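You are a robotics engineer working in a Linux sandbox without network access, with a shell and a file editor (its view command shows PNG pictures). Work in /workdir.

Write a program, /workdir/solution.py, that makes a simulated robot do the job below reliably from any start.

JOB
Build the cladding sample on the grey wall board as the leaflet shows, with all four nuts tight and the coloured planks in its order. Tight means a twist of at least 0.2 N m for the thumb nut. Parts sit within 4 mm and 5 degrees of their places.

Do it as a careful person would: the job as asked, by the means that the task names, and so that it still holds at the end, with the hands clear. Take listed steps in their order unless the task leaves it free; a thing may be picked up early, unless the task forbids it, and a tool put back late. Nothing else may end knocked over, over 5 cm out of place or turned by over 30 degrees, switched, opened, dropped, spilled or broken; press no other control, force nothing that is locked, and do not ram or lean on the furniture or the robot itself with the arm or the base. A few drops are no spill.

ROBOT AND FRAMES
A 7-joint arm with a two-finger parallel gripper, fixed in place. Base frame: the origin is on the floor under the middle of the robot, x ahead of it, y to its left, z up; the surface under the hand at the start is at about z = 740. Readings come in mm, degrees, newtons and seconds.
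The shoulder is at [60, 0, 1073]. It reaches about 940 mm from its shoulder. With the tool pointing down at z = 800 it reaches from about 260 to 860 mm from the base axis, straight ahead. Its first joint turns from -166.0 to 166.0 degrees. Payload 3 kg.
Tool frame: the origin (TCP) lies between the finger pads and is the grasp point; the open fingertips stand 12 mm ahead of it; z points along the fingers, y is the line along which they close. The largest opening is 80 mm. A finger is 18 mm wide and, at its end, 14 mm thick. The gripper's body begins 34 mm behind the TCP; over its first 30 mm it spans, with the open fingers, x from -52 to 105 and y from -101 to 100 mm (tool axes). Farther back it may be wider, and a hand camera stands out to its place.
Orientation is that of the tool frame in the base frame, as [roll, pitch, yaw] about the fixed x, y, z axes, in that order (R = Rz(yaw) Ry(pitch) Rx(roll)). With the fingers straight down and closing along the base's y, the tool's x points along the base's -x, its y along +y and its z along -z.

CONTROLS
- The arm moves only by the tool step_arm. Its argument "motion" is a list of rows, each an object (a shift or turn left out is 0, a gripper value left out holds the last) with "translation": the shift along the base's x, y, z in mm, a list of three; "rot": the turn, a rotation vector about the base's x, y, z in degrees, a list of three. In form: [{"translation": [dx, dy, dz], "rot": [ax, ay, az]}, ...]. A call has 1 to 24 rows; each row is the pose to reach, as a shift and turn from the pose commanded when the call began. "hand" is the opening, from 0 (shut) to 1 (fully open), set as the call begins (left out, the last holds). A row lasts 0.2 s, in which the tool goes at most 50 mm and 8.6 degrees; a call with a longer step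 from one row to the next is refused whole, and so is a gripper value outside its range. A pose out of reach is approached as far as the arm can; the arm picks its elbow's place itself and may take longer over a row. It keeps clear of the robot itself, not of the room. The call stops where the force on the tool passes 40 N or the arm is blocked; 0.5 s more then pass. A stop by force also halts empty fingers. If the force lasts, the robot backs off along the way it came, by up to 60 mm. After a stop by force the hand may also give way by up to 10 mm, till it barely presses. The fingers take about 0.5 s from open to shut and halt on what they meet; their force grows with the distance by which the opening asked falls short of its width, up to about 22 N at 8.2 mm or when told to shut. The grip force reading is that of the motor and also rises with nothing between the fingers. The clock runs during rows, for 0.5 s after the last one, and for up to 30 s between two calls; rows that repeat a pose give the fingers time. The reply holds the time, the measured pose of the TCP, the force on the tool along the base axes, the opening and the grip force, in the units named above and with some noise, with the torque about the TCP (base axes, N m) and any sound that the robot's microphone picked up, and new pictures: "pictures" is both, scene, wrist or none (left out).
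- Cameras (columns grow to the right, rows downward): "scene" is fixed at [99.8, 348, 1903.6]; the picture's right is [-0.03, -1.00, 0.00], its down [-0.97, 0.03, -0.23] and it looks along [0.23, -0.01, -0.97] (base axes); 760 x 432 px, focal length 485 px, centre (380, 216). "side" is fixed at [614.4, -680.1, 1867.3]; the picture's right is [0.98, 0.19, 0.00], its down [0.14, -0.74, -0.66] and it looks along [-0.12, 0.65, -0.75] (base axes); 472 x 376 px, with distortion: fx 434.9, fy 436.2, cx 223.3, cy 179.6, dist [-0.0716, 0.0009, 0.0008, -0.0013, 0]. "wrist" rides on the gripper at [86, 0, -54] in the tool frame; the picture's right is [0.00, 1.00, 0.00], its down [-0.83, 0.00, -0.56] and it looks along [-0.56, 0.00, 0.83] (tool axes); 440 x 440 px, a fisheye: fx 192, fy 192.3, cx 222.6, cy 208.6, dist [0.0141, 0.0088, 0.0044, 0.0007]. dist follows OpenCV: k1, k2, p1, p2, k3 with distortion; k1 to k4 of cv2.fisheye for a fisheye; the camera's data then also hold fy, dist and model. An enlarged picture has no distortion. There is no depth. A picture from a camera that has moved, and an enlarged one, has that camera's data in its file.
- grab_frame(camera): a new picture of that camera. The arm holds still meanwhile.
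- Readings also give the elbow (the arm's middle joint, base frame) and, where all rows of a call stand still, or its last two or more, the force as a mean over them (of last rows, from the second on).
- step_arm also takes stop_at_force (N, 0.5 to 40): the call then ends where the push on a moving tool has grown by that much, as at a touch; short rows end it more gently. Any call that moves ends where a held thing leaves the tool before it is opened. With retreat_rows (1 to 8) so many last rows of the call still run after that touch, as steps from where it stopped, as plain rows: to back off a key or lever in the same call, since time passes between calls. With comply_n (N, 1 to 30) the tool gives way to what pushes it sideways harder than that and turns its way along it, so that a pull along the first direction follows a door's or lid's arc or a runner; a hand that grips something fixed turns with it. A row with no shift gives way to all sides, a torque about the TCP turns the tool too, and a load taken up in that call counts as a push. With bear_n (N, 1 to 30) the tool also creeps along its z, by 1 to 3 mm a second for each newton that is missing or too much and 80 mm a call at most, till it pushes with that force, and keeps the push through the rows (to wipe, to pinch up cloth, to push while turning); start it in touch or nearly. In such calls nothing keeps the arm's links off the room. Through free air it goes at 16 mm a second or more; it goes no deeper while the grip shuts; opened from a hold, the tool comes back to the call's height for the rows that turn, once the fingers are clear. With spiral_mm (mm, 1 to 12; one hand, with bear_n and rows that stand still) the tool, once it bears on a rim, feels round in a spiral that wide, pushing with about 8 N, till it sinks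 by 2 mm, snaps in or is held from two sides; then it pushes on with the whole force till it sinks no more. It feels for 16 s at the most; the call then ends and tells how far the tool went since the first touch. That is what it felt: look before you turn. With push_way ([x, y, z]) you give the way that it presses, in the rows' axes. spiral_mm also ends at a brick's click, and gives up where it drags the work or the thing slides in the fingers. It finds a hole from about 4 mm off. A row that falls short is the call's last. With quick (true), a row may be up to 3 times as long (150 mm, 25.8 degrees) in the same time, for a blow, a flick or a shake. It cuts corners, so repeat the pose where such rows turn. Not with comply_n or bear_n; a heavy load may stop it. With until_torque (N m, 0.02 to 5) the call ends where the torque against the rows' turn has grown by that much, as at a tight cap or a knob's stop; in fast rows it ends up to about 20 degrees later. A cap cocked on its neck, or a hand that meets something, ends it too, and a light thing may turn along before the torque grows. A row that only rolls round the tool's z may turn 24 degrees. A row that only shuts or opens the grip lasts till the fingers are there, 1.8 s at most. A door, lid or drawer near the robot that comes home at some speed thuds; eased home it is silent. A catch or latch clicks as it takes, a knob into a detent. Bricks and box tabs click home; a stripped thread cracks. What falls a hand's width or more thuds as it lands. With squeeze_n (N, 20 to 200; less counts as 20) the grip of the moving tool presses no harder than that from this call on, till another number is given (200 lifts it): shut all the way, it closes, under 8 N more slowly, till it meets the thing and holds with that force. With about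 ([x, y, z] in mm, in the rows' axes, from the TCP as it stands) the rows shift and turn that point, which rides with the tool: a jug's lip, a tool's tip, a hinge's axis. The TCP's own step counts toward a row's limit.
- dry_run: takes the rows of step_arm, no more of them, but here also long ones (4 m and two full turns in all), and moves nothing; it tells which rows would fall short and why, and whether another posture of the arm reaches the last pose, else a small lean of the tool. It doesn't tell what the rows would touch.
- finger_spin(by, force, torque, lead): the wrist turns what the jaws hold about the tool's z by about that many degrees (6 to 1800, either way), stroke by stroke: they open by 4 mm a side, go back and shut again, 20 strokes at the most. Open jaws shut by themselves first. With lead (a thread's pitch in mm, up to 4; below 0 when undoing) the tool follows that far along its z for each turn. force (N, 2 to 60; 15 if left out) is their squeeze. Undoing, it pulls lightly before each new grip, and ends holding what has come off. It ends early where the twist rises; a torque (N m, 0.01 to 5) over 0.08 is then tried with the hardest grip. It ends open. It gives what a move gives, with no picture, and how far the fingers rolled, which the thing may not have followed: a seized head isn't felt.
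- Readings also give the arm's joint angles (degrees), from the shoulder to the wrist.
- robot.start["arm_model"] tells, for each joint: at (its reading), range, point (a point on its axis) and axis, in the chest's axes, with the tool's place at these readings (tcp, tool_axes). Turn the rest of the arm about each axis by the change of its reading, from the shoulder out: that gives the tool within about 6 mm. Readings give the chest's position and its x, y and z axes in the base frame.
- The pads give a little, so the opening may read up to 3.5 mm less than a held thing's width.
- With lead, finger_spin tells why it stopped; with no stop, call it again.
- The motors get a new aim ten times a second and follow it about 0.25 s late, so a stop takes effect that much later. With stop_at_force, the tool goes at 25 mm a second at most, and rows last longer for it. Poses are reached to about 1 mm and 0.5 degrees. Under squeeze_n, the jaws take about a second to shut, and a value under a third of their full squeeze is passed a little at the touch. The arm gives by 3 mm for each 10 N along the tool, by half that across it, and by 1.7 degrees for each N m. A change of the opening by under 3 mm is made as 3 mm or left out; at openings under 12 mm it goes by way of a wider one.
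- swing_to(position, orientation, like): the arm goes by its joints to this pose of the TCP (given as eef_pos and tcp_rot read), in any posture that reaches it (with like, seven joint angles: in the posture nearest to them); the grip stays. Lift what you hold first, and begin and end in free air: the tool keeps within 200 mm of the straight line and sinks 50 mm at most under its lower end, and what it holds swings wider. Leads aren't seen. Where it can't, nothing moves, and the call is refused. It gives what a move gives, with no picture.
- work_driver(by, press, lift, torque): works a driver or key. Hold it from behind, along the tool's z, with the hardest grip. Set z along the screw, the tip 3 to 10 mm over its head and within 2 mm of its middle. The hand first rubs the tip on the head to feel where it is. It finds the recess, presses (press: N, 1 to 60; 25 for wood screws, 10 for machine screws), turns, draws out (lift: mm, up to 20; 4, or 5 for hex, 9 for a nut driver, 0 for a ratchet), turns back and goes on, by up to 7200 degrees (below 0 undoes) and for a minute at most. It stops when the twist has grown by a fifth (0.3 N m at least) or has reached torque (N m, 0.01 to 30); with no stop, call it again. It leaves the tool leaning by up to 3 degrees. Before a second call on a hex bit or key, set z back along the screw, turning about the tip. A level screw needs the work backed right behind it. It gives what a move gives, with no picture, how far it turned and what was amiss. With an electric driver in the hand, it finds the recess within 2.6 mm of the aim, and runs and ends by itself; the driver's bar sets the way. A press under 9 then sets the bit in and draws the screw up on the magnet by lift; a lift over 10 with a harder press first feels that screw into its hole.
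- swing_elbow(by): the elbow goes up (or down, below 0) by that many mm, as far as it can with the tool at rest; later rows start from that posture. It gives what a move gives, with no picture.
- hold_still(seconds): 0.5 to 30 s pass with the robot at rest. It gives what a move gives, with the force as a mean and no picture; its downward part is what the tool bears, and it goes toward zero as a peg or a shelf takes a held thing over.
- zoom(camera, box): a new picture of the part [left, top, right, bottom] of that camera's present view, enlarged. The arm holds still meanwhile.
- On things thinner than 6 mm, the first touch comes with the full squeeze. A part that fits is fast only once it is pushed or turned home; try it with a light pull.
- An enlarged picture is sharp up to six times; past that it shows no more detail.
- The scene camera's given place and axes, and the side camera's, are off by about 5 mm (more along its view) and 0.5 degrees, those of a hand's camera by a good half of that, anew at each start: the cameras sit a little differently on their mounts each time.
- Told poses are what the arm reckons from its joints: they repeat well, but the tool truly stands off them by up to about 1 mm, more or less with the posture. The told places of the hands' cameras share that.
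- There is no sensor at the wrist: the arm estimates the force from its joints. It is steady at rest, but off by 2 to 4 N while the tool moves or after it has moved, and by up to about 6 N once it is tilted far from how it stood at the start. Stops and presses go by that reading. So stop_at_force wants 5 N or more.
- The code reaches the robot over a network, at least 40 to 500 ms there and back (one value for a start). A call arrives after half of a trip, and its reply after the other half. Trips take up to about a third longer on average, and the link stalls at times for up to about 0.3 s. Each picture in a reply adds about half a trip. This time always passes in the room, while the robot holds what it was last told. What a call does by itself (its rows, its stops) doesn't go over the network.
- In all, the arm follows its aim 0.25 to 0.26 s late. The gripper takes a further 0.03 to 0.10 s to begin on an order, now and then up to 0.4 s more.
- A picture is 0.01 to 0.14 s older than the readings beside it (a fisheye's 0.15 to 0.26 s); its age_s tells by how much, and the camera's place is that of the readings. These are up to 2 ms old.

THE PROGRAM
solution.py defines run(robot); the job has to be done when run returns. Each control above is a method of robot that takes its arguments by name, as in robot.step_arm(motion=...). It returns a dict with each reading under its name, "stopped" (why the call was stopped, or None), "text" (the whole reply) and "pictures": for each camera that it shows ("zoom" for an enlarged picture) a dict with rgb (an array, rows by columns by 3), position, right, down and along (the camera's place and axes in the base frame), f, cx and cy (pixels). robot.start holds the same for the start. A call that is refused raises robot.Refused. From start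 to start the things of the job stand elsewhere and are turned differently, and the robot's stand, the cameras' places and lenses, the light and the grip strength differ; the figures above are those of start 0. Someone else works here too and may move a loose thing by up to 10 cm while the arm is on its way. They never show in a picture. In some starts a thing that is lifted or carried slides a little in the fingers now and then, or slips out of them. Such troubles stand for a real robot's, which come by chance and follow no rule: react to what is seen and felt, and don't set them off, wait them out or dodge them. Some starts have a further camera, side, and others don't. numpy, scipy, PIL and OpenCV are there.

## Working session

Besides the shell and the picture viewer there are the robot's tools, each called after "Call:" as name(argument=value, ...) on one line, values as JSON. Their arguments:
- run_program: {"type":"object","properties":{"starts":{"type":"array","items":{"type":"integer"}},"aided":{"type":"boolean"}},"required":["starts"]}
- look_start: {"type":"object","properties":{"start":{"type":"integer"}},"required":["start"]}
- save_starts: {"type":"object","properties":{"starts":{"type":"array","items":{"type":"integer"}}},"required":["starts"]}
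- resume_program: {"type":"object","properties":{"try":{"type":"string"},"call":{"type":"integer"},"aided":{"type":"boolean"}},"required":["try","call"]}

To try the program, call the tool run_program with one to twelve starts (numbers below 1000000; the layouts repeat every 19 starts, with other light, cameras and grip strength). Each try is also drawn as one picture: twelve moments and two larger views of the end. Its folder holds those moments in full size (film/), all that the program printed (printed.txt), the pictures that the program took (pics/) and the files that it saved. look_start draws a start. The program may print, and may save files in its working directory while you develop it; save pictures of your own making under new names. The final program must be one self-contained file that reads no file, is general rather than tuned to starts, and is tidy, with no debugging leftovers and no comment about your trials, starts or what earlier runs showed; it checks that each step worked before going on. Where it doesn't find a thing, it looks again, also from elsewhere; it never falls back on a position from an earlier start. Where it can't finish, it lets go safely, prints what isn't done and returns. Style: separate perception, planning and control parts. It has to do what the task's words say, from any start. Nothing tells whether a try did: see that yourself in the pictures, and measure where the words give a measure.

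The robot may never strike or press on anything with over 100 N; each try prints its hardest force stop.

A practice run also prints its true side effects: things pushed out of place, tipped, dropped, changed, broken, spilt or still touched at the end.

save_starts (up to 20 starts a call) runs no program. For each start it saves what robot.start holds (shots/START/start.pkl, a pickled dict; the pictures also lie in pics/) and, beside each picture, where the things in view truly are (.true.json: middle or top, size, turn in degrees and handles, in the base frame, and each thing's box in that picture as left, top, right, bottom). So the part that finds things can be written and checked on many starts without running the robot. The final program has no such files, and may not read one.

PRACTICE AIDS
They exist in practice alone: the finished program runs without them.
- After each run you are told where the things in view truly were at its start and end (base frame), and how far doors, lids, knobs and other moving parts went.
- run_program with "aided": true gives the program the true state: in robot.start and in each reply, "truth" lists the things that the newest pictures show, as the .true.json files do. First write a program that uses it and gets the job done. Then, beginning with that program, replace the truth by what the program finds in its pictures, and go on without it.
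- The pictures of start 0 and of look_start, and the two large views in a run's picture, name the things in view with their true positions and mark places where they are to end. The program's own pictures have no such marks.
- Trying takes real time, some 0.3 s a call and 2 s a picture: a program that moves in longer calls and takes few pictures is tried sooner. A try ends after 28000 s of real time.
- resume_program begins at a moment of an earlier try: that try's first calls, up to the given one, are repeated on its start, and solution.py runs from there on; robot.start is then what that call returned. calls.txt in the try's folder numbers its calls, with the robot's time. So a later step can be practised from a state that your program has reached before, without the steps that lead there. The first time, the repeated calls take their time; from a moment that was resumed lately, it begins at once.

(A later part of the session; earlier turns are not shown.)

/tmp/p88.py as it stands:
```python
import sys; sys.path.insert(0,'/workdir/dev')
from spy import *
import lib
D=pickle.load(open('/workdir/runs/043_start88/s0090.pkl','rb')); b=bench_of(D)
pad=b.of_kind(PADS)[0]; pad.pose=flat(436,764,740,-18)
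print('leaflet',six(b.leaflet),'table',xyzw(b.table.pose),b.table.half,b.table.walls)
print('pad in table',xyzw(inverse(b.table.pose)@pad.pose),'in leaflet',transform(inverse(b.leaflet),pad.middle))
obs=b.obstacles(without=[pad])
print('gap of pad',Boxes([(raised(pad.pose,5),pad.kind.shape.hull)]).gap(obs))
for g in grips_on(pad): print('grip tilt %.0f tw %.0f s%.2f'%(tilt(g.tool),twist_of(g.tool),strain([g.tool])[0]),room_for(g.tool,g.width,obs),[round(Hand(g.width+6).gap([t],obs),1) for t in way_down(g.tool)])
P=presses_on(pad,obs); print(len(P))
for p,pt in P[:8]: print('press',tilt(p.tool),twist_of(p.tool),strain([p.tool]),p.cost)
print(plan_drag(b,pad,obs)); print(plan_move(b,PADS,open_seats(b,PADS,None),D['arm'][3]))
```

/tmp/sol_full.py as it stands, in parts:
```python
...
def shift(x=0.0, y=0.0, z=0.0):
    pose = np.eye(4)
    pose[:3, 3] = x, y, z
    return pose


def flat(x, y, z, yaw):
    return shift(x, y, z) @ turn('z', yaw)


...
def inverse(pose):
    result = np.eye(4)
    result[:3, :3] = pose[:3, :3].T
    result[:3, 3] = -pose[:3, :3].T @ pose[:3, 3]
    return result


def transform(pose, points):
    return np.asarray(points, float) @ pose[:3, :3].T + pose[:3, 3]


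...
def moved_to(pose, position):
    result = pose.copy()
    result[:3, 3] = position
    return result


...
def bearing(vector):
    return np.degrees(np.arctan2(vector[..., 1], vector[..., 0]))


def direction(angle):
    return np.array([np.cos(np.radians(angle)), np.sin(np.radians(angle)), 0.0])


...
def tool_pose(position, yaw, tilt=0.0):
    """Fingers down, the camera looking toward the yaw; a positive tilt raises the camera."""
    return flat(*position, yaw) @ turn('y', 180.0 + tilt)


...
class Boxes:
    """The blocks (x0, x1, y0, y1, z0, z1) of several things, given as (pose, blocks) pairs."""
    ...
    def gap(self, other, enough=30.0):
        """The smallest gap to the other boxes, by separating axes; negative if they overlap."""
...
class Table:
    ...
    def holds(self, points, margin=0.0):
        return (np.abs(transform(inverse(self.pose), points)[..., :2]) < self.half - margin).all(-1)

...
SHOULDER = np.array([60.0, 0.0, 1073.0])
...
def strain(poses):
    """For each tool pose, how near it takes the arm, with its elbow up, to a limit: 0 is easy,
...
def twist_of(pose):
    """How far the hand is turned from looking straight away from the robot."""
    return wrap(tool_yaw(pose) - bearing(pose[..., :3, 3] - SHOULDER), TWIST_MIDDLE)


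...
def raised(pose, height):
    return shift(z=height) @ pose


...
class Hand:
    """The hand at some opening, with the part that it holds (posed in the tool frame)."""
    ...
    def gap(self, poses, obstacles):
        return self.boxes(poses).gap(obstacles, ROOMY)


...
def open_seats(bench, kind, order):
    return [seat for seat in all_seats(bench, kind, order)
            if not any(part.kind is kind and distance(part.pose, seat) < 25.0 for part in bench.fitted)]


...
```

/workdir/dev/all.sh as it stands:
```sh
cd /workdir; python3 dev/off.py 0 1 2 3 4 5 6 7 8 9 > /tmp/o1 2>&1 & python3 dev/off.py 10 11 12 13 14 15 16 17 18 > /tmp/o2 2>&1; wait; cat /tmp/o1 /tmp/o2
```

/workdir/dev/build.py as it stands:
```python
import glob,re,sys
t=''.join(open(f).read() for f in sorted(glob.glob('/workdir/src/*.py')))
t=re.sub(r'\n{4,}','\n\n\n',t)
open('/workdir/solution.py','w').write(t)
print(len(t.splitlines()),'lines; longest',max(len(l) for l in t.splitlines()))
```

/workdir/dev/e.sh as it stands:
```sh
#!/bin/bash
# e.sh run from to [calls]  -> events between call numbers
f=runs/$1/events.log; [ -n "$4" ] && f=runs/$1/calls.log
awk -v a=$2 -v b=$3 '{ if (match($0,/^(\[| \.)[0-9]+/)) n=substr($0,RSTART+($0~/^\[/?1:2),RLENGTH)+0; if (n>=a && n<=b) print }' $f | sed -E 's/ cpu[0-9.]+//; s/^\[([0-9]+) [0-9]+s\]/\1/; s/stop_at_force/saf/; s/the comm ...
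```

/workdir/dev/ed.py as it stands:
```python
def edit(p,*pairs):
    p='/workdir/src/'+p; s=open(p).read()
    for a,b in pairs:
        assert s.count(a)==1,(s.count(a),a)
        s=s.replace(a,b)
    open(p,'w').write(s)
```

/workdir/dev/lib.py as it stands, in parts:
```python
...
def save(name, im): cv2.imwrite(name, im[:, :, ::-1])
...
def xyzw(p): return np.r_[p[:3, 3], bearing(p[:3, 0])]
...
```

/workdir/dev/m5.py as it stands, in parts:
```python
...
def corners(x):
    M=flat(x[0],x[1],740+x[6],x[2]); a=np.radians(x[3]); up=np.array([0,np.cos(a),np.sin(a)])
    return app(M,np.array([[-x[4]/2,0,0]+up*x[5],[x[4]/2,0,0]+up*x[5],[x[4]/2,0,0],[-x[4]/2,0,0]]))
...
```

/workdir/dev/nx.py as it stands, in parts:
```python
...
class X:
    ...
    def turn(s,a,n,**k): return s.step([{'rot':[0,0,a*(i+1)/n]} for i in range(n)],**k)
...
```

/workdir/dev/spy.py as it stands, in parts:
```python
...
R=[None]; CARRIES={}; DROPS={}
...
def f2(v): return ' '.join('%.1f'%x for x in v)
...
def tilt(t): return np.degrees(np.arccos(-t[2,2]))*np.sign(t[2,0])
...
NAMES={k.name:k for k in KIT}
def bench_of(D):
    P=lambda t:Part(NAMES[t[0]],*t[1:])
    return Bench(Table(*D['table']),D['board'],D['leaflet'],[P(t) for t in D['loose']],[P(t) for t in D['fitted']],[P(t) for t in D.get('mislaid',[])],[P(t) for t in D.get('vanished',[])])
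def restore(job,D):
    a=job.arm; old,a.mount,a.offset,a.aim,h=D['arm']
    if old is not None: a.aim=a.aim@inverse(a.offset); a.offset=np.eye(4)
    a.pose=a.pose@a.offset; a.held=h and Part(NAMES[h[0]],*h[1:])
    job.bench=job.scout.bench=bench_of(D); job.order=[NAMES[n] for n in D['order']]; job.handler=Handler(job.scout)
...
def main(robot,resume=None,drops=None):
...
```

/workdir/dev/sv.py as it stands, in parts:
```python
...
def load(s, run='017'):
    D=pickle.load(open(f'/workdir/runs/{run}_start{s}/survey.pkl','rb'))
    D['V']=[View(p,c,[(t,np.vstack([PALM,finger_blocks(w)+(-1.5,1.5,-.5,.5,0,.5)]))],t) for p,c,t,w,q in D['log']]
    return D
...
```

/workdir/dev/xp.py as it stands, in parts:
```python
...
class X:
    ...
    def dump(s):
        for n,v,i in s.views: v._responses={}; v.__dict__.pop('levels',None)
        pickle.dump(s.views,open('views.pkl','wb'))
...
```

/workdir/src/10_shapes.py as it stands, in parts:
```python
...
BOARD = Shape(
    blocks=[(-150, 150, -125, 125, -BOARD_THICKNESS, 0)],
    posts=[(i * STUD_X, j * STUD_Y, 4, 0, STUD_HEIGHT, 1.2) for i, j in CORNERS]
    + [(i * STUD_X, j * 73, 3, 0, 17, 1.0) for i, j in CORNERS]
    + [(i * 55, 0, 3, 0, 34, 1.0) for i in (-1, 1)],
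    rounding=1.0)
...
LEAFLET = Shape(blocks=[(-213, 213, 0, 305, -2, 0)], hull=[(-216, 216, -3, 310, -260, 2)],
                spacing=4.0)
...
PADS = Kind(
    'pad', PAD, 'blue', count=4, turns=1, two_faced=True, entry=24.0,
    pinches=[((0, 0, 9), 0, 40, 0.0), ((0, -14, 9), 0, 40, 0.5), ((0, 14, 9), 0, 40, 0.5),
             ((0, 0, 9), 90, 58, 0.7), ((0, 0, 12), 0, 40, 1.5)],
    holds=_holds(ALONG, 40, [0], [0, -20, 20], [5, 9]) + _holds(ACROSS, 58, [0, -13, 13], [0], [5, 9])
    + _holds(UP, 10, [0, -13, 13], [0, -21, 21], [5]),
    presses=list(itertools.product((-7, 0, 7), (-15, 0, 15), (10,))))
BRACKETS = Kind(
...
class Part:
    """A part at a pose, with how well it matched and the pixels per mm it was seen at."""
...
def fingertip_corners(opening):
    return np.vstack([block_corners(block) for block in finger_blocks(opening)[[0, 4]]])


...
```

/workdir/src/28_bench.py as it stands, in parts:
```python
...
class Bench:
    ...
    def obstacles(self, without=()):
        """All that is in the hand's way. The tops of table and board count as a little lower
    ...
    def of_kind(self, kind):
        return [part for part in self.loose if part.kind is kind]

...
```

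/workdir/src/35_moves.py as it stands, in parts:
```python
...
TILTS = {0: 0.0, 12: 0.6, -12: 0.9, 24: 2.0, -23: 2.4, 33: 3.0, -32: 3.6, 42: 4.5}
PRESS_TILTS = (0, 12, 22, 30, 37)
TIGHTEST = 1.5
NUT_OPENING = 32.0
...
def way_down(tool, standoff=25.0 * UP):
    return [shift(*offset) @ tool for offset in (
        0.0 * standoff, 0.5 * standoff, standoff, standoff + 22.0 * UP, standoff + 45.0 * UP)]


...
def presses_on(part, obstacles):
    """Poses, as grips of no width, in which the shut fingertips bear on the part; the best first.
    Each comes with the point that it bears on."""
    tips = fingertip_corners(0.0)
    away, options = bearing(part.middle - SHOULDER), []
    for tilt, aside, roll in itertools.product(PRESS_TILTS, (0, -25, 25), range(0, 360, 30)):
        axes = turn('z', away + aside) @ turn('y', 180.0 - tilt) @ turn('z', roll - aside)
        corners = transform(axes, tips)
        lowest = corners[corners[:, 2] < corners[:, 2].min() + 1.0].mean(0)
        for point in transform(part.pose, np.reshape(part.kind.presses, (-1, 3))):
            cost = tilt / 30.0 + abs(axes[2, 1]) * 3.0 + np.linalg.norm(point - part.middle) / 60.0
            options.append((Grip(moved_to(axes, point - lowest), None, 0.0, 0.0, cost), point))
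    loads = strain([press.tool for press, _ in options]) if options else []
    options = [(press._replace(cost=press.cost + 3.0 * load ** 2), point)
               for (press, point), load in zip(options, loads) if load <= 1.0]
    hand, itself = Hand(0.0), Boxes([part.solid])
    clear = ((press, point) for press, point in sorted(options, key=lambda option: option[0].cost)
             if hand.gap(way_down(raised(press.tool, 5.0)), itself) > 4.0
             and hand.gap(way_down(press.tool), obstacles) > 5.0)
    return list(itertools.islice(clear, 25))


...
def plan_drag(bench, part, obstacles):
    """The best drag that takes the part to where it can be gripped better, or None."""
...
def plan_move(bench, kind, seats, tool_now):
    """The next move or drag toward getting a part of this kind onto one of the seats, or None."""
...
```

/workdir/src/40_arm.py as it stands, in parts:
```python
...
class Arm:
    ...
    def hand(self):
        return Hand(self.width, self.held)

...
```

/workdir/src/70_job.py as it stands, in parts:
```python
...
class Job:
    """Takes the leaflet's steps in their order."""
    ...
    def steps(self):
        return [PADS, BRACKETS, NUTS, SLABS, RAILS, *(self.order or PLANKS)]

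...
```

```bash
cd /workdir && cat >> /tmp/p88.py <<'E'
part=pad; tips=fingertip_corners(0.0); away=bearing(part.middle-SHOULDER); hand=Hand(0.0); itself=Boxes([part.solid]); R=[]
for tl,aside,roll in itertools.product((0,12,17,22,30,37,45),(0,-25,25,-45,45),range(0,360,15)):
    axes=turn('z',away+aside)@turn('y',180.0-tl)@turn('z',roll-aside); corners=transform(axes,tips); lowest=corners[corners[:,2]<corners[:,2].min()+1].mean(0)
    for pt in part.kind.presses:
        tool=moved_to(axes,transform(part.pose,np.array(pt,float))-lowest); s=strain([tool])[0]
        if s<=1.05:
            g=[hand.gap([t],obs) for t in way_down(tool)]
            R.append((min(g),g[0],hand.gap(way_down(raised(tool,5)),itself),s,tl,aside,roll,pt))
R.sort(key=lambda r:-r[0])
for r in R[:25]: print(np.round(r[:4],2),r[4:])
E
python3 /tmp/p88.py | tail -25; grep -n "leaflet" src/25_finding.py src/50_survey.py | head -30
```

```text
[4.41 4.41 5.   0.95] (45, -45, 150, (-7, -15, 10))
[1.3  1.3  5.   0.93] (45, -45, 105, (-7, 0, 10))
[0.88 0.88 5.   0.96] (45, -45, 165, (-7, -15, 10))
[0.38 0.38 5.   0.61] (37, -45, 90, (-7, -15, 10))
[0.29 0.29 5.   0.96] (30, -45, 330, (-7, -15, 10))
[-0.16 -0.16  5.    0.92] (30, -45, 345, (-7, -15, 10))
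[-0.97 -0.97  5.    0.94] (45, -45, 150, (0, -15, 10))
[-1.53 -1.53  5.    0.98] (45, -45, 105, (-7, 15, 10))
[-1.82 -1.82  5.    0.73] (30, -45, 315, (-7, -15, 10))
[-2.59 -2.59  5.    0.95] (45, -45, 150, (-7, 0, 10))
[-3.33 -3.33  5.    0.91] (45, -45, 135, (-7, 0, 10))
[-3.73 -3.73  5.    0.61] (37, -45, 195, (-7, -15, 10))
[-4.17 -4.17  4.53  0.57] (37, -25, 240, (-7, -15, 10))
[-4.25 -4.25  5.    0.61] (37, -45, 315, (-7, -15, 10))
[-4.25 -4.25  5.    0.89] (37, -45, 315, (-7, 0, 10))
[-4.25 -4.25  5.    0.61] (37, -45, 315, (0, -15, 10))
[-4.25 -4.25  5.    0.61] (37, -45, 315, (7, -15, 10))
[-4.49 -4.49  5.    0.9 ] (37, -45, 315, (0, 0, 10))
[-4.56 -4.56  5.    0.61] (37, -45, 210, (-7, -15, 10))
[-4.75 -4.75  5.    0.91] (45, -45, 165, (-7, 0, 10))
[-4.94 -4.94  5.    0.96] (45, -45, 165, (0, -15, 10))
[-4.97 -4.97  5.    1.  ] (45, -45, 180, (-7, -15, 10))
[-4.97 -4.97  5.    1.  ] (45, -45, 180, (0, -15, 10))
[-4.97 -4.97  5.    1.  ] (45, -45, 180, (7, -15, 10))
[-4.97 -4.97  5.    0.9 ] (45, -45, 90, (-7, 0, 10))
src/25_finding.py:162:def find_leaflet(overhead, table):
src/25_finding.py:163:    """The pose of the leaflet, which stands on the table and faces the robot."""
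src/25_finding.py:176:def align_leaflet(view, leaflet):
src/25_finding.py:177:    """The leaflet's pose, shifted so that its drawing from above lies where the picture has it."""
src/25_finding.py:183:        leaflet, slips[:, None] + DRAWING_MIDDLE + rim * (DRAWING_HALF + step)))) for step in (2.0, -3.0))
src/25_finding.py:184:    return leaflet @ shift(*slips[np.argmax(paper.mean(1) - board.mean(1) - board.std(1))])
src/25_finding.py:187:def read_order(view, leaflet):
src/25_finding.py:188:    """The planks from left to right as the leaflet's drawing from above shows them, or None."""
src/25_finding.py:191:    tints, lights = tint_and_light(view.sample(view.levels, view.project(transform(leaflet, stripes))))
src/50_survey.py:63:        """Finds the table, the board and the leaflet, calibrates the hand's camera, and finds
src/50_survey.py:66:        self._find_board_and_leaflet(views)
src/50_survey.py:70:        order = self._read_leaflet()
src/50_survey.py:102:    def _find_board_and_leaflet(self, views):
src/50_survey.py:110:            if bench.leaflet is None:
src/50_survey.py:111:                bench.leaflet = find_leaflet(Overhead(views[-1], bench.screens(), radius=600.0), region)
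src/50_survey.py:112:            if bench.board is not None and bench.leaflet is not None:
src/50_survey.py:117:        raise Unfinished('the board or the leaflet was not found')
src/50_survey.py:161:    def _read_leaflet(self):
src/50_survey.py:164:            foot = bench.leaflet @ inverse(LEAFLET_LEAN)
src/50_survey.py:167:            view = self.arm.look(transform(bench.leaflet, sheet))
src/50_survey.py:168:            aligned = align_leaflet(view, bench.leaflet)
src/50_survey.py:169:            slip = (inverse(bench.leaflet) @ aligned)[0, 3]
src/50_survey.py:170:            fit = fit_pose([view], LEAFLET, bench.leaflet @ shift(x=slip), slack=3.0)
src/50_survey.py:171:            order = read_order(view, align_leaflet(view, fit.pose))
src/50_survey.py:173:                bench.leaflet = fit.pose
src/50_survey.py:175:        raise Unfinished('the order of the planks could not be read from the leaflet')
```

```bash
cd /workdir && ls runs/042_start88/film runs/042_start88/pics | tail -30; python3 - <<'E'
from PIL import Image
import glob
f=sorted(glob.glob('/workdir/runs/042_start88/pics/*_wrist.png'))
print(f)
ims=[Image.open(x).convert('RGB') for x in f[-6:]]
W=Image.new('RGB',(3*520,2*520))
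for i,m in enumerate(ims): W.paste(m.resize((520,520)),(i%3*520,i//3*520))
W.save('/tmp/a.png')
E
```

```text
086_zoom.json
086_zoom.png
089_wrist.json
089_wrist.png
090_zoom.json
090_zoom.png
096_wrist.json
096_wrist.png
097_zoom.json
097_zoom.png
099_wrist.json
099_wrist.png
100_zoom.json
100_zoom.png
104_wrist.json
104_wrist.png
105_zoom.json
105_zoom.png
119_zoom.json
119_zoom.png
127_zoom.json
127_zoom.png
133_wrist.json
133_wrist.png
134_zoom.json
134_zoom.png
143_zoom.json
143_zoom.png
150_zoom.json
150_zoom.png
['/workdir/runs/042_start88/pics/000_wrist.png', '/workdir/runs/042_start88/pics/001_wrist.png', '/workdir/runs/042_start88/pics/003_wrist.png', '/workdir/runs/042_start88/pics/005_wrist.png', '/workdir/runs/042_start88/pics/008_wrist.png', '/workdir/runs/042_start88/pics/014_wrist.png', '/workdir/runs/042_start88/pics/019_wrist.png', '/workdir/runs/042_start88/pics/023_wrist.png', '/workdir/runs/042_start88/pics/028_wrist.png', '/workdir/runs/042_start88/pics/037_wrist.png', '/workdir/runs/042_start88/pics/042_wrist.png', '/workdir/runs/042_start88/pics/046_wrist.png', '/workdir/runs/042_start88/pics/069_wrist.png', '/workdir/runs/042_start88/pics/083_wrist.png', '/workdir/runs/042_start88/pics/085_wrist.png', '/workdir/runs/042_start88/pics/089_wrist.png', '/workdir/runs/042_start88/pics/096_wrist.png', '/workdir/runs/042_start88/pics/099_wrist.png', '/workdir/runs/042_start88/pics/104_wrist.png', '/workdir/runs/042_start88/pics/133_wrist.png']
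```

View /tmp/a.png

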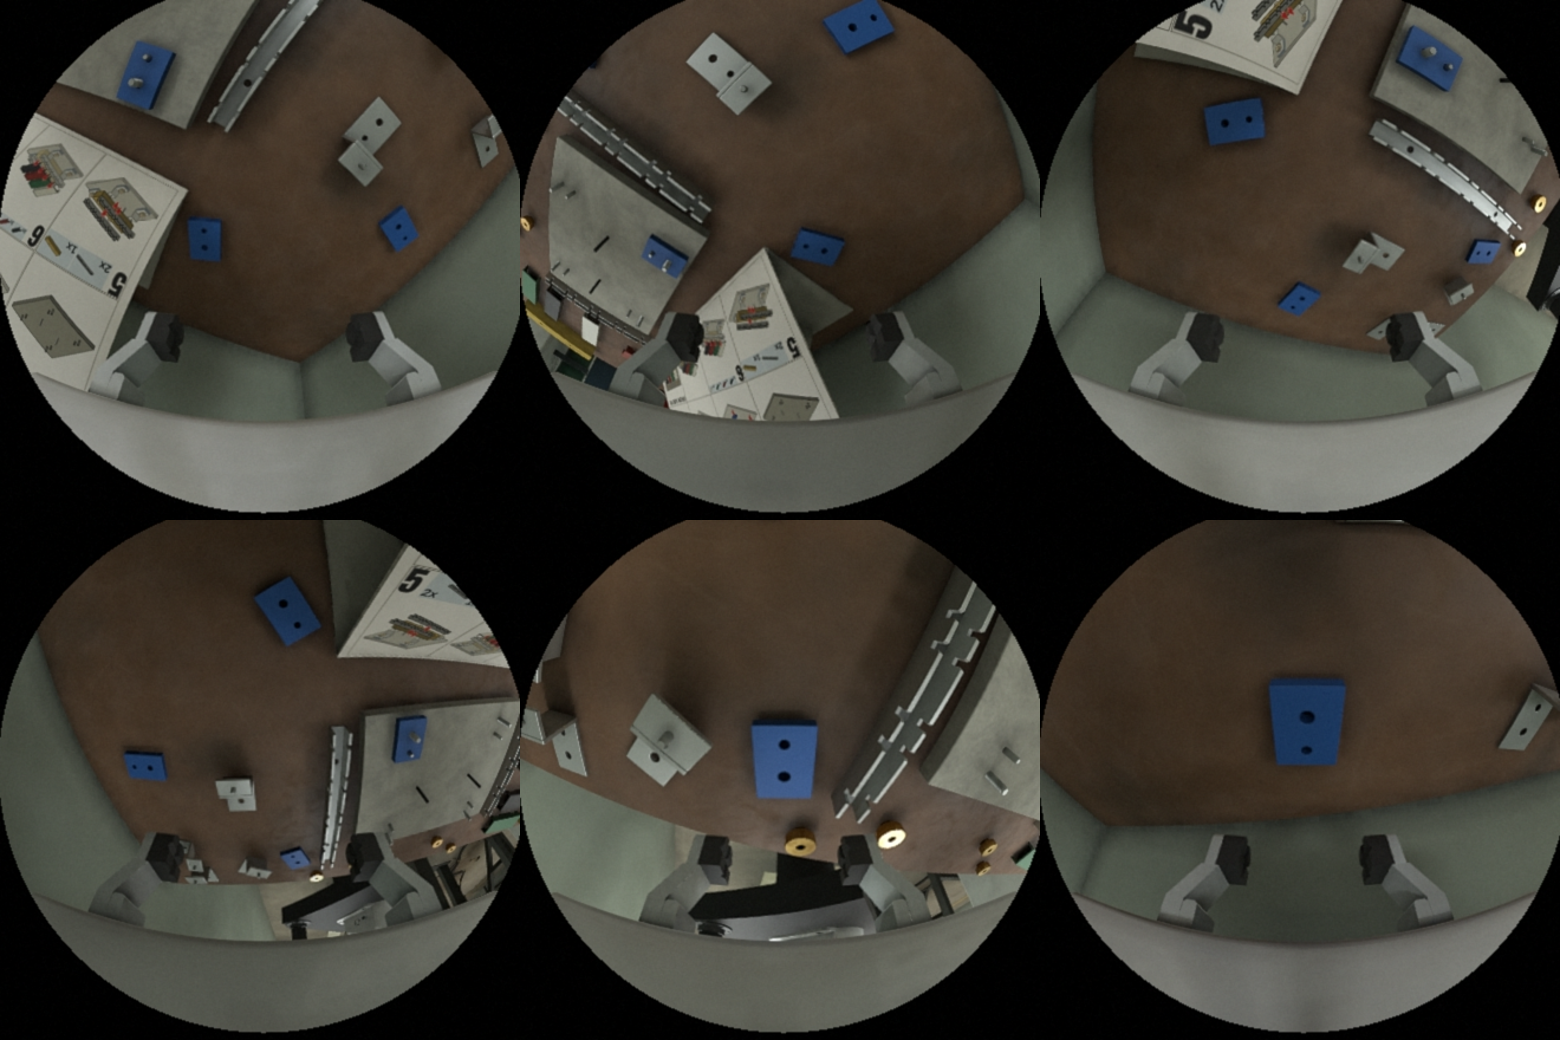

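```bash
cd /workdir && nproc && cat > dev/mc.py <<'E'
"""offline: shift one part by 5-10 cm, see whether there is a plan for it as the last of its kind"""
import sys; sys.path.insert(0,'/workdir/dev')
from spy import *
import lib,glob,re,copy
def cases(d,g,n):
    ev=open(d+'/events.log').read(); seen=set()
    for num,name in re.findall(r'\[(\d+) \d+s\] ADVANCE (.*)',ev):
        if name in seen: continue
        seen.add(name); D=pickle.load(open(d+'/s%04d.pkl'%int(num),'rb')); kind=NAMES[name]
        for i in range(len(bench_of(D).of_kind(kind))):
            for _ in range(n):
                b=bench_of(D); p=b.of_kind(kind)[i]; v=g.uniform(50,100)*direction(g.uniform(0,360))
                if not p.stands: continue
                b.loose=[q for q in b.loose if q is p or q.kind is not kind]; p.pose=shift(*v)@p.pose
                o=b.obstacles(without=[p])
                if Boxes([(raised(p.pose,5),kind.shape.hull)]).gap(o)<2 or not b.table.holds(transform(p.pose,kind.shape.corners),5).all(): continue
                if Boxes([(p.pose,kind.shape.hull)]).gap(Boxes([(b.board,BOARD.hull)]))<2: continue
                yield (d[-7:],name,i),D,b,p
def solve(D,b,p):
    order=[NAMES[n] for n in D['order']]; steps=[]
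    for _ in range(5):
        m=plan_move(b,p.kind,open_seats(b,p.kind,order),D['arm'][3])
        if m is None: return steps+['NONE']
        if isinstance(m,Drag): m.part.pose=shift(*m.slide)@m.part.pose; steps.append('drag')
        elif m.seat is None: m.part.pose=m.target; steps.append('lay')
        else: return steps+['seat']
    return steps+['LOOP']
if __name__=='__main__':
    k,K,n=map(int,sys.argv[1:4]); ds=sorted(glob.glob('/workdir/runs/033_*'))+sorted(glob.glob('/workdir/runs/034_*'))[:7]; tot=0; bad=[]
    for j,d in list(enumerate(ds))[k::K]:
        for tag,D,b,p in cases(d,np.random.default_rng(j),n):
            if np.linalg.norm((p.middle-SHOULDER)[:2])<700 and Boxes([(raised(p.pose,5),p.kind.shape.hull)]).gap(Boxes([(b.leaflet,LEAFLET.hull)]),200)>100: tot+=1; continue
            tot+=1; pose=p.pose; keep=copy.deepcopy([(q.kind.name,q.pose) for q in b.loose]); t=time.process_time(); s=solve(D,b,p)
            if s[-1]!='seat':
                bad.append((tag,D,keep,pose)); print(tag,s,'r%.0f'%np.linalg.norm((pose[:3,3]-SHOULDER)[:2]),'table',f2(xyzw(inverse(b.table.pose)@pose)),'leaf%.0f'%Boxes([(pose,p.kind.shape.hull)]).gap(Boxes([(b.leaflet,LEAFLET.hull)]),200),'cpu%.0f'%(time.process_time()-t),flush=True)
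    print('total',tot,'bad',len(bad)); pickle.dump(bad,open('/tmp/bad%d.pkl'%k,'wb'))
E
for k in 0 1; do OMP_NUM_THREADS=1 timeout 560 python3 dev/mc.py $k 2 4 > /tmp/m$k 2>&1 & done; wait; cat /tmp/m0 /tmp/m1
```

```text
2
('start52', 'bracket', 3) ['NONE'] r918 table -306.6 233.4 0.0 60.5 leaf59 cpu0
('start52', 'bracket', 3) ['NONE'] r906 table -296.5 224.9 0.0 60.5 leaf49 cpu0
('start52', 'bracket', 3) ['NONE'] r918 table -270.0 249.9 0.0 60.5 leaf22 cpu0
('start56', 'bracket', 3) ['NONE'] r905 table -500.7 26.0 0.0 153.5 leaf200 cpu0
('start56', 'red plank', 0) ['NONE'] r927 table 388.2 120.2 0.0 -177.4 leaf66 cpu0
('start56', 'red plank', 0) ['NONE'] r930 table 386.2 124.8 0.0 -177.4 leaf63 cpu0
('start58', 'pad', 1) ['NONE'] r897 table -304.0 182.2 0.0 -100.6 leaf58 cpu0
('start58', 'pad', 1) ['NONE'] r901 table -283.1 194.1 0.0 -100.6 leaf38 cpu0
('start58', 'pad', 2) ['NONE'] r794 table -512.7 -70.7 0.0 -157.2 leaf200 cpu1
('start58', 'bracket', 3) ['NONE'] r939 table -397.1 185.5 0.0 126.2 leaf137 cpu0
('start58', 'bracket', 3) ['NONE'] r914 table -369.4 171.2 0.0 126.2 leaf108 cpu0
('start58', 'bracket', 3) ['NONE'] r896 table -459.8 100.1 0.0 126.2 leaf194 cpu0
('start60', 'pad', 1) ['NONE'] r866 table -244.6 169.7 0.0 -75.1 leaf30 cpu0
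('start60', 'pad', 1) ['NONE'] r912 table -395.5 155.5 0.0 -75.1 leaf181 cpu0
('start60', 'bracket', 1) ['NONE'] r897 table -496.9 74.3 0.0 -33.3 leaf200 cpu0
('start64', 'white plank', 0) ['NONE'] r922 table 384.5 198.7 0.0 175.7 leaf134 cpu0
total 342 bad 16
('start51', 'pad', 3) ['NONE'] r824 table -294.8 178.4 0.0 -112.7 leaf26 cpu1
('start53', 'bracket', 3) ['NONE'] r904 table -484.1 172.7 0.0 -76.7 leaf144 cpu0
('start53', 'red plank', 0) ['NONE'] r929 table 327.1 259.6 0.0 171.8 leaf115 cpu0
('start55', 'bracket', 0) ['NONE'] r927 table -473.3 127.2 0.0 -139.6 leaf118 cpu0
('start61', 'bracket', 0) ['NONE'] r863 table -258.4 162.3 0.0 -100.6 leaf11 cpu1
('start61', 'bracket', 0) ['NONE'] r945 table -321.8 226.4 0.0 -100.6 leaf70 cpu0
('start61', 'bracket', 0) ['NONE'] r959 table -350.7 229.9 0.0 -100.6 leaf98 cpu0
('start61', 'bracket', 0) ['NONE'] r969 table -363.6 235.5 0.0 -100.6 leaf111 cpu0
('start65', 'bracket', 1) ['NONE'] r946 table -238.5 281.0 0.0 31.4 leaf24 cpu0
('start65', 'red plank', 0) ['NONE'] r898 table 432.4 104.7 0.0 140.3 leaf104 cpu0
total 331 bad 10
```

```bash
cd /workdir && python3 - <<'E'
import sys; sys.path.insert(0,'dev')
from ed import edit
edit('35_moves.py',
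("PRESS_TILTS = (0, 12, 22, 30, 37)\n","PRESS_TILTS = {0: 0.0, 12: 0.4, 22: 0.7, 30: 1.0, 37: 1.2, 45: 3.0}\nPRESS_VEERS = {0: 0.0, -25: 0.0, 25: 0.0, -45: 2.0, 45: 2.0}\n"),
("itertools.product(PRESS_TILTS, (0, -25, 25), range(0, 360, 30))","itertools.product(PRESS_TILTS, PRESS_VEERS, range(0, 360, 30))"),
("""            cost = tilt / 30.0 + abs(axes[2, 1]) * 3.0 + np.linalg.norm(point - part.middle) / 60.0
""","""            cost = PRESS_TILTS[tilt] + PRESS_VEERS[aside] + abs(axes[2, 1]) * 3.0
            cost += np.linalg.norm(point - part.middle) / 60.0
"""))
edit('10_shapes.py',
("presses=list(itertools.product((-7, 0, 7), (-15, 0, 15), (10,))))","presses=[*itertools.product((-7, 0, 7), (-15, 0, 15), (10,)),\n             *itertools.product((-11, 11), (-20, 20), (10,))])"))
E
cat > /tmp/bad.py <<'E'
import sys; sys.path.insert(0,'/workdir/dev')
from mc import *
L=pickle.load(open('/tmp/bad0.pkl','rb'))+pickle.load(open('/tmp/bad1.pkl','rb'))
D=pickle.load(open('/workdir/runs/043_start88/s0090.pkl','rb')); b=bench_of(D); pad=b.of_kind(PADS)[0]; pad.pose=flat(436,764,740,-18)
L.append((('start88','pad',0),D,[(q.kind.name,q.pose) for q in b.loose],pad.pose))
pickle.dump(L,open('/tmp/badall.pkl','wb'))
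for tag,D,keep,pose in L:
    b=bench_of(D); b.loose=[Part(NAMES[n],q) for n,q in keep]; p=b.of_kind(NAMES[tag[1]])[0]; t=time.process_time()
    o=b.obstacles(without=[p]); n=len(presses_on(p,o)); d=plan_drag(b,p,o)
    print(tag,'r%.0f rb%.0f'%(np.linalg.norm((pose[:3,3]-SHOULDER)[:2]),np.linalg.norm(pose[:2,3])),'presses',n,d and (round(tilt(d.grip.tool)),f2(d.slide)),solve(D,b,p),'cpu%.0f'%(time.process_time()-t))
E
python3 /tmp/bad.py
```

```text
('start52', 'bracket', 3) r918 rb940 presses 0 None ['NONE'] cpu0
('start52', 'bracket', 3) r906 rb929 presses 0 None ['NONE'] cpu0
('start52', 'bracket', 3) r918 rb943 presses 0 None ['NONE'] cpu0
('start56', 'bracket', 3) r905 rb956 presses 0 None ['NONE'] cpu0
('start56', 'red plank', 0) r927 rb982 presses 0 None ['NONE'] cpu0
('start56', 'red plank', 0) r930 rb985 presses 0 None ['NONE'] cpu0
('start58', 'pad', 1) r897 rb923 presses 0 None ['NONE'] cpu1
('start58', 'pad', 1) r901 rb928 presses 0 None ['NONE'] cpu0
('start58', 'pad', 2) r794 rb798 presses 0 None ['lay', 'lay', 'lay', 'drag', 'seat'] cpu17
('start58', 'bracket', 3) r939 rb959 presses 0 None ['NONE'] cpu0
('start58', 'bracket', 3) r914 rb935 presses 0 None ['NONE'] cpu0
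('start58', 'bracket', 3) r896 rb911 presses 0 None ['NONE'] cpu0
('start60', 'pad', 1) r866 rb895 presses 6 (-30, '-86.9 -23.3 0.0') ['drag', 'seat'] cpu2
('start60', 'pad', 1) r912 rb932 presses 0 None ['NONE'] cpu0
('start60', 'bracket', 1) r897 rb908 presses 0 None ['NONE'] cpu0
('start64', 'white plank', 0) r922 rb977 presses 0 None ['NONE'] cpu0
('start51', 'pad', 3) r824 rb852 presses 0 None ['NONE'] cpu4
('start53', 'bracket', 3) r904 rb920 presses 0 None ['NONE'] cpu0
('start53', 'red plank', 0) r929 rb985 presses 0 None ['NONE'] cpu0
('start55', 'bracket', 0) r927 rb942 presses 0 None ['NONE'] cpu0
('start61', 'bracket', 0) r863 rb890 presses 0 None ['NONE'] cpu2
('start61', 'bracket', 0) r945 rb970 presses 0 None ['NONE'] cpu0
('start61', 'bracket', 0) r959 rb983 presses 0 None ['NONE'] cpu0
('start61', 'bracket', 0) r969 rb992 presses 0 None ['NONE'] cpu0
('start65', 'bracket', 1) r946 rb982 presses 0 None ['NONE'] cpu0
('start65', 'red plank', 0) r898 rb957 presses 8 (45, '-108.3 -62.5 0.0') ['drag', 'seat'] cpu2
('start88', 'pad', 0) r852 rb880 presses 1 None ['lay', 'drag', 'seat'] cpu7
```

```bash
cd /workdir && python3 - <<'E'
import sys; sys.path.insert(0,'/workdir/dev')
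s=open('dev/spy.py').read()
s=s.replace("    a.pose=a.pose@a.offset; a.held=","    if a.aim is None: a.aim=a.pose@a.offset\n    a.pose=a.pose@a.offset; a.held=")
open('dev/spy.py','w').write(s)
from spy import *
D=pickle.load(open('/workdir/runs/043_start88/s0090.pkl','rb'))
D['loose']=[(t[0],flat(436,764,740,-18),*t[2:]) if t[0]=='pad' else t for t in D['loose']]
D['arm']=(*D['arm'][:3],None,None)
pickle.dump(D,open('/workdir/dev/s0124.pkl','wb'))
b=bench_of(D)
for _ in range(3):
    m=plan_move(b,PADS,open_seats(b,PADS,None),tool_pose((500,400,900),0))
    print(m.part.kind.name,xyzw(m.part.pose),m.slide if isinstance(m,Drag) else xyzw(m.target),tilt(m.grip.tool),twist_of(m.grip.tool),strain([m.grip.tool]))
    m.part.pose=shift(*m.slide)@m.part.pose if isinstance(m,Drag) else m.target
E
cat > solution.py <<'E'
import sys; sys.path.insert(0,'/workdir/dev')
import spy, lib
lib.Job.steps=property(lambda job:[lib.PADS]); lib.Job._check_planks=lambda job:None
def run(robot): spy.main(robot,resume='/workdir/dev/s0124.pkl')
E
```

```text
bracket [230.6  674.46 740.   131.3 ] [224.23 586.07 740.   131.3 ] -0.0 146.3643609422149 [0.]
pad [436. 764. 740. -18.] [-77.94 -45.     0.  ] -29.999999999999993 -58.92561252252173 [0.84]
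pad [358.06 719.   740.   -18.  ] [451.41 312.49 760.   139.12] -0.0 -85.4838025516342 [0.62]
```

Call:
resume_program(try="042_start88", call=124)

```text
start 88: the program ran to its end; ended at 371 s after 90 calls; force stops 0; side effects: none; picture: runs/044_start88/film.png
truly, at the start (base frame, mm): wall board middle [442.0, 438.0, 767.0], turned -41.0 degrees; thermal pad middle [303.0, 282.0, 745.0], turned -12.0 degrees; wall bracket middle [-13.0, 602.0, 764.0], turned 138.0 degrees; thermal pad middle [153.0, 494.0, 745.0], turned 155.0 degrees; wall bracket middle [88.0, 544.0, 764.0], turned 107.0 degrees; thermal pad middle [182.0, 800.0, 745.0], turned -147.0 degrees; wall bracket middle [44.0, 676.0, 764.0], turned 32.0 degrees; thermal pad middle [348.0, 725.0, 745.0], turned -20.0 degrees; wall bracket middle [231.0, 674.0, 764.0], turned 131.0 degrees; insulation slab middle [705.0, 36.0, 760.0], turned 39.0 degrees; carrier rail middle [279.0, 538.0, 752.0], turned 45.0 degrees; carrier rail middle [584.0, 310.0, 752.0], turned 48.0 degrees; white plank middle [677.0, 214.0, 750.0], turned -42.0 degrees; green plank middle [535.0, 62.0, 750.0], turned -53.0 degrees; red plank middle [808.0, 336.0, 750.0], turned -140.0 degrees; black plank middle [594.0, 119.0, 750.0], turned -52.0 degrees
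truly, at the end (base frame, mm): wall board middle [442.0, 438.0, 767.0], turned -41.0 degrees; thermal pad middle [432.0, 565.0, 765.0], turned -41.0 degrees; wall bracket middle [-13.0, 602.0, 764.0], turned 138.0 degrees; thermal pad middle [569.0, 447.0, 765.0], turned -41.0 degrees; wall bracket middle [88.0, 544.0, 764.0], turned 107.0 degrees; thermal pad middle [315.0, 430.0, 765.0], turned 139.0 degrees; wall bracket middle [44.0, 676.0, 764.0], turned 32.0 degrees; thermal pad middle [452.0, 313.0, 765.0], turned 140.0 degrees; wall bracket middle [224.0, 586.0, 764.0], turned 131.0 degrees; insulation slab middle [705.0, 36.0, 760.0], turned 39.0 degrees; carrier rail middle [279.0, 538.0, 752.0], turned 45.0 degrees; carrier rail middle [584.0, 310.0, 752.0], turned 48.0 degrees; white plank middle [677.0, 214.0, 750.0], turned -42.0 degrees; green plank middle [535.0, 62.0, 750.0], turned -53.0 degrees; red plank middle [808.0, 336.0, 750.0], turned -140.0 degrees; black plank middle [594.0, 119.0, 750.0], turned -52.0 degrees
calls 214 real 159 cpu 27
```

```bash
cd /workdir && cp dev/solution_042.py solution.py; dev/e.sh 044_start88 0 2000 | grep -v "board d" | cut -c1-160
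```

```text
125 ADVANCE pad
125 plan bracket table c0.6 tilt-0 tw146 s0.00 w40 p6.0 at 230.6 674.5 740.0 131.3 224.2 586.1 740.0 131.3
129 take_in missing []
130 close bracket d[0.1 0.1 0.0 -0.0] sup0.86 n201
130 plan bracket table c0.6 tilt-0 tw-34 s0.00 w40 p6.0 at 230.4 674.4 740.0 131.3 224.2 586.1 740.0 131.3
135 take_in missing []
136 close bracket d[0.0 -0.7 0.0 0.0] sup0.90 n305
136 plan bracket table c0.6 tilt-0 tw-34 s0.00 w40 p6.0 at 230.9 674.9 740.0 131.3 224.2 586.1 740.0 131.3
139 feel False off[-0.2 0.2 0.0] w52.3
141 feel False off[-0.0 -0.1 0.2] w39.8
144 inhand bracket d[0.4 -0.1 -0.1 0.0 0.3 -0.1] sup0.94 n261
146 feel False off[0.2 0.4 2.1] w39.8
148 feel False off[0.2 0.1 -0.2] w49.5
150 take_in missing []
151 close bracket d[0.2 -0.5 0.0 -0.0] sup0.93 n305
151 ADVANCE pad
151 plan pad DRAG c7.8 tilt-30 tw-59 s0.84 w0 p0.0 at 436.0 764.0 740.0 -18.0 -77.9 -45.0 0.0
156 take_in missing []
157 close pad d[-0.2 0.1 0.0 0.1] sup0.94 n210
157 plan pad DRAG c7.8 tilt-30 tw-59 s0.84 w0 p0.0 at 435.7 764.3 740.0 -18.2 -77.9 -45.0 0.0
163 feel True off[-0.2 0.3 8.2] w0.0
165 feel False off[-1.2 -1.4 -5.4] w0.0
167 take_in missing []
168 close pad d[2.6 0.9 0.0 -1.1] sup0.96 n210
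168 ADVANCE pad
168 plan pad seat c2.1 tilt-0 tw-87 s0.68 w58 p6.0 at 361.3 720.1 740.0 -19.3 451.4 312.5 760.0 139.1
170 take_in missing []
171 close pad d[-0.6 0.0 0.0 0.0] sup1.00 n185
171 plan pad seat c2.0 tilt-0 tw-87 s0.68 w58 p6.0 at 360.7 720.4 740.0 -19.3 451.4 312.5 760.0 139.1
174 feel False off[0.6 0.5 0.4] w69.4
176 feel False off[0.1 0.3 0.4] w57.7
178 SETBACK the pad slipped out of the fingers at 442.4 353.3 819.0 -0.0 0.0 123.3
179 feel False off[-0.6 0.7 -0.4] w0.0
195 round at 442.4 353.3 740.0
195 FOUND pad m0.97 mid[442.3 354.7 765.4] up[-0.0 -0.0 10.0] stands False
195 take_in missing []
195 take_in missing []
195 ADVANCE pad
195 rescue roll0 lay incl0 roll0 up[0.0 0.0 10.0]
195 plan pad seat c1.7 tilt-0 tw81 s0.00 w58 p6.0 at 442.3 354.7 760.4 123.6 451.4 312.5 760.0 139.1
197 rescue roll0 lay incl0 roll0 up[0.0 0.0 10.0]
197 plan pad seat c1.3 tilt-0 tw81 s0.00 w58 p6.0 at 442.6 354.5 760.4 123.6 451.4 312.5 760.0 139.1
200 feel False off[-0.4 0.5 -0.4] w69.8
203 feel False off[-0.2 0.2 -0.4] w57.7
204 feel False off[-0.4 0.3 -0.2] w57.7
207 inhand pad d[0.0 0.1 -0.1 -0.0 -0.1 -0.1] sup0.99 n161
209 feel False off[0.4 0.5 1.9] w57.7
211 feel False off[0.4 0.4 -0.1] w67.9
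213 onboard pad d[0.1 -0.1 0.0 0.0 0.0 0.4] z0.0 sup0.91 n185
```

```bash
cd /workdir && python3 dev/build.py && python3 -c "import solution" && cp solution.py dev/solution_045.py && diff dev/solution_042.py solution.py; timeout 500 bash dev/all.sh 2>&1 | cut -c1-200 | tail -45; grep -n -i "open(\|pickle\|truth\|start [0-9]\|trial\b\|TODO\|debug\|print(" solution.py
```

```text
2980 lines; longest 110
421c421,422
<     presses=list(itertools.product((-7, 0, 7), (-15, 0, 15), (10,))))
---
>     presses=[*itertools.product((-7, 0, 7), (-15, 0, 15), (10,)),
>              *itertools.product((-11, 11), (-20, 20), (10,))])
1543c1544,1545
< PRESS_TILTS = (0, 12, 22, 30, 37)
---
> PRESS_TILTS = {0: 0.0, 12: 0.4, 22: 0.7, 30: 1.0, 37: 1.2, 45: 3.0}
> PRESS_VEERS = {0: 0.0, -25: 0.0, 25: 0.0, -45: 2.0, 45: 2.0}
1697c1699
<     for tilt, aside, roll in itertools.product(PRESS_TILTS, (0, -25, 25), range(0, 360, 30)):
---
>     for tilt, aside, roll in itertools.product(PRESS_TILTS, PRESS_VEERS, range(0, 360, 30)):
1702c1704,1705
<             cost = tilt / 30.0 + abs(axes[2, 1]) * 3.0 + np.linalg.norm(point - part.middle) / 60.0
---
>             cost = PRESS_TILTS[tilt] + PRESS_VEERS[aside] + abs(axes[2, 1]) * 3.0
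>             cost += np.linalg.norm(point - part.middle) / 60.0
0 4s DRAG-pad:0.9/t0/tw40/s0.00/L60(1s)
1 3s DRAG-pad:3.8/t22/tw-28/s0.48/L90(1s) >braPIN:11.1/t33/p6.0
2 3s bra:3.9/t-12/p6.0 >red:4.7/t24/p6.0 bla:3.8/t0/p6.0
3 3s pad:6.9/t24/p6.0 >braPIN:10.1/t-23/p6.0 red:6.7/t-12/p6.0
4 3s >braPIN:14.0/t42/p6.0 DRAG-whi:9.0/t37/tw182/s0.88/L90(1s) whi:4.6/t24/p6.0
5 6s pad:3.5/t12/p6.0 >braPIN:8.8/t-23/p6.0 >braPIN:8.5/t-12/p6.0 DRAG-sla:3.7/t22/tw0/s0.23/L60(1s) sla:7.5/t-12/p2.6 gre:3.6/t0/p6.0 >red:7.6/t-23/p6.0
6 3s >bra:4.7/t-23/p6.0
7 3s pad:3.7/t12/p6.0 rai:3.7/t0/p2.9 DRAG-whi:3.6/t22/tw0/s0.43/L60(1s) gre:3.7/t0/p6.0
8 4s >braPIN:8.7/t12/p6.0 DRAG-red:1.7/t22/tw0/s0.00/L60(1s)
9 11s >bra:1.2/t0/p6.0 >bra:0.3/t0/p6.0 >bra:2.4/t0/p6.0(2s) DRAG-pad:4.0/t30/tw-1/s0.51/L125(1s) >braPIN:6.3/t0/p6.0 gre:3.8/t0/p6.0 >red:7.2/t-23/p6.0
10 4s >braPIN:7.1/t0/p6.0 bra:5.2/t-23/p6.0 DRAG-red:3.1/t37/tw0/s0.15/L90(1s)
11 4s bra:6.6/t33/p6.0 >braPIN:6.2/t0/p6.0 DRAG-red:1.7/t22/tw0/s0.00/L60(1s)
12 3s pad:4.6/t-12/p6.0 >braPIN:6.2/t0/p6.0 gre:3.5/t0/p6.0 red:4.9/t-12/p6.0
13 3s >pad:5.1/t-23/p6.0 >braPIN:10.4/t24/p6.0 red:3.8/t0/p6.0
14 5s DRAG-pad:5.0/t22/tw49/s0.63/L60(2s) pad:3.9/t-12/p6.0 >braPIN:11.2/t-32/p6.0 gre:3.6/t0/p6.0
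15 4s >braPIN:9.1/t-23/p6.0 DRAG-red:2.7/t37/tw0/s0.06/L90(1s)
16 3s bra:4.1/t-12/p6.0 >bra:5.8/t-32/p6.0 >red:4.9/t-12/p6.0
17 4s DRAG-pad:1.5/t0/tw30/s0.00/L35(1s) >pad:0.8/t0/p6.0 pad:4.6/t12/p6.0 >bra:7.0/t-32/p6.0 red:4.4/t0/p6.0
18 5s >bra:1.1/t12/p6.0 >pad:7.3/t24/p6.0 >braPIN:8.2/t12/p6.0 DRAG-red:2.5/t22/tw-1/s0.12/L90(1s)
2838:        print(f'The job is not done: {reason}. Not fitted: {left or "nothing"}.')
2892:    def _on_trial(self, part):
2912:        with self._on_trial(part):
2929:        with self._on_trial(driver.nut):
2947:            with self._on_trial(part):
```

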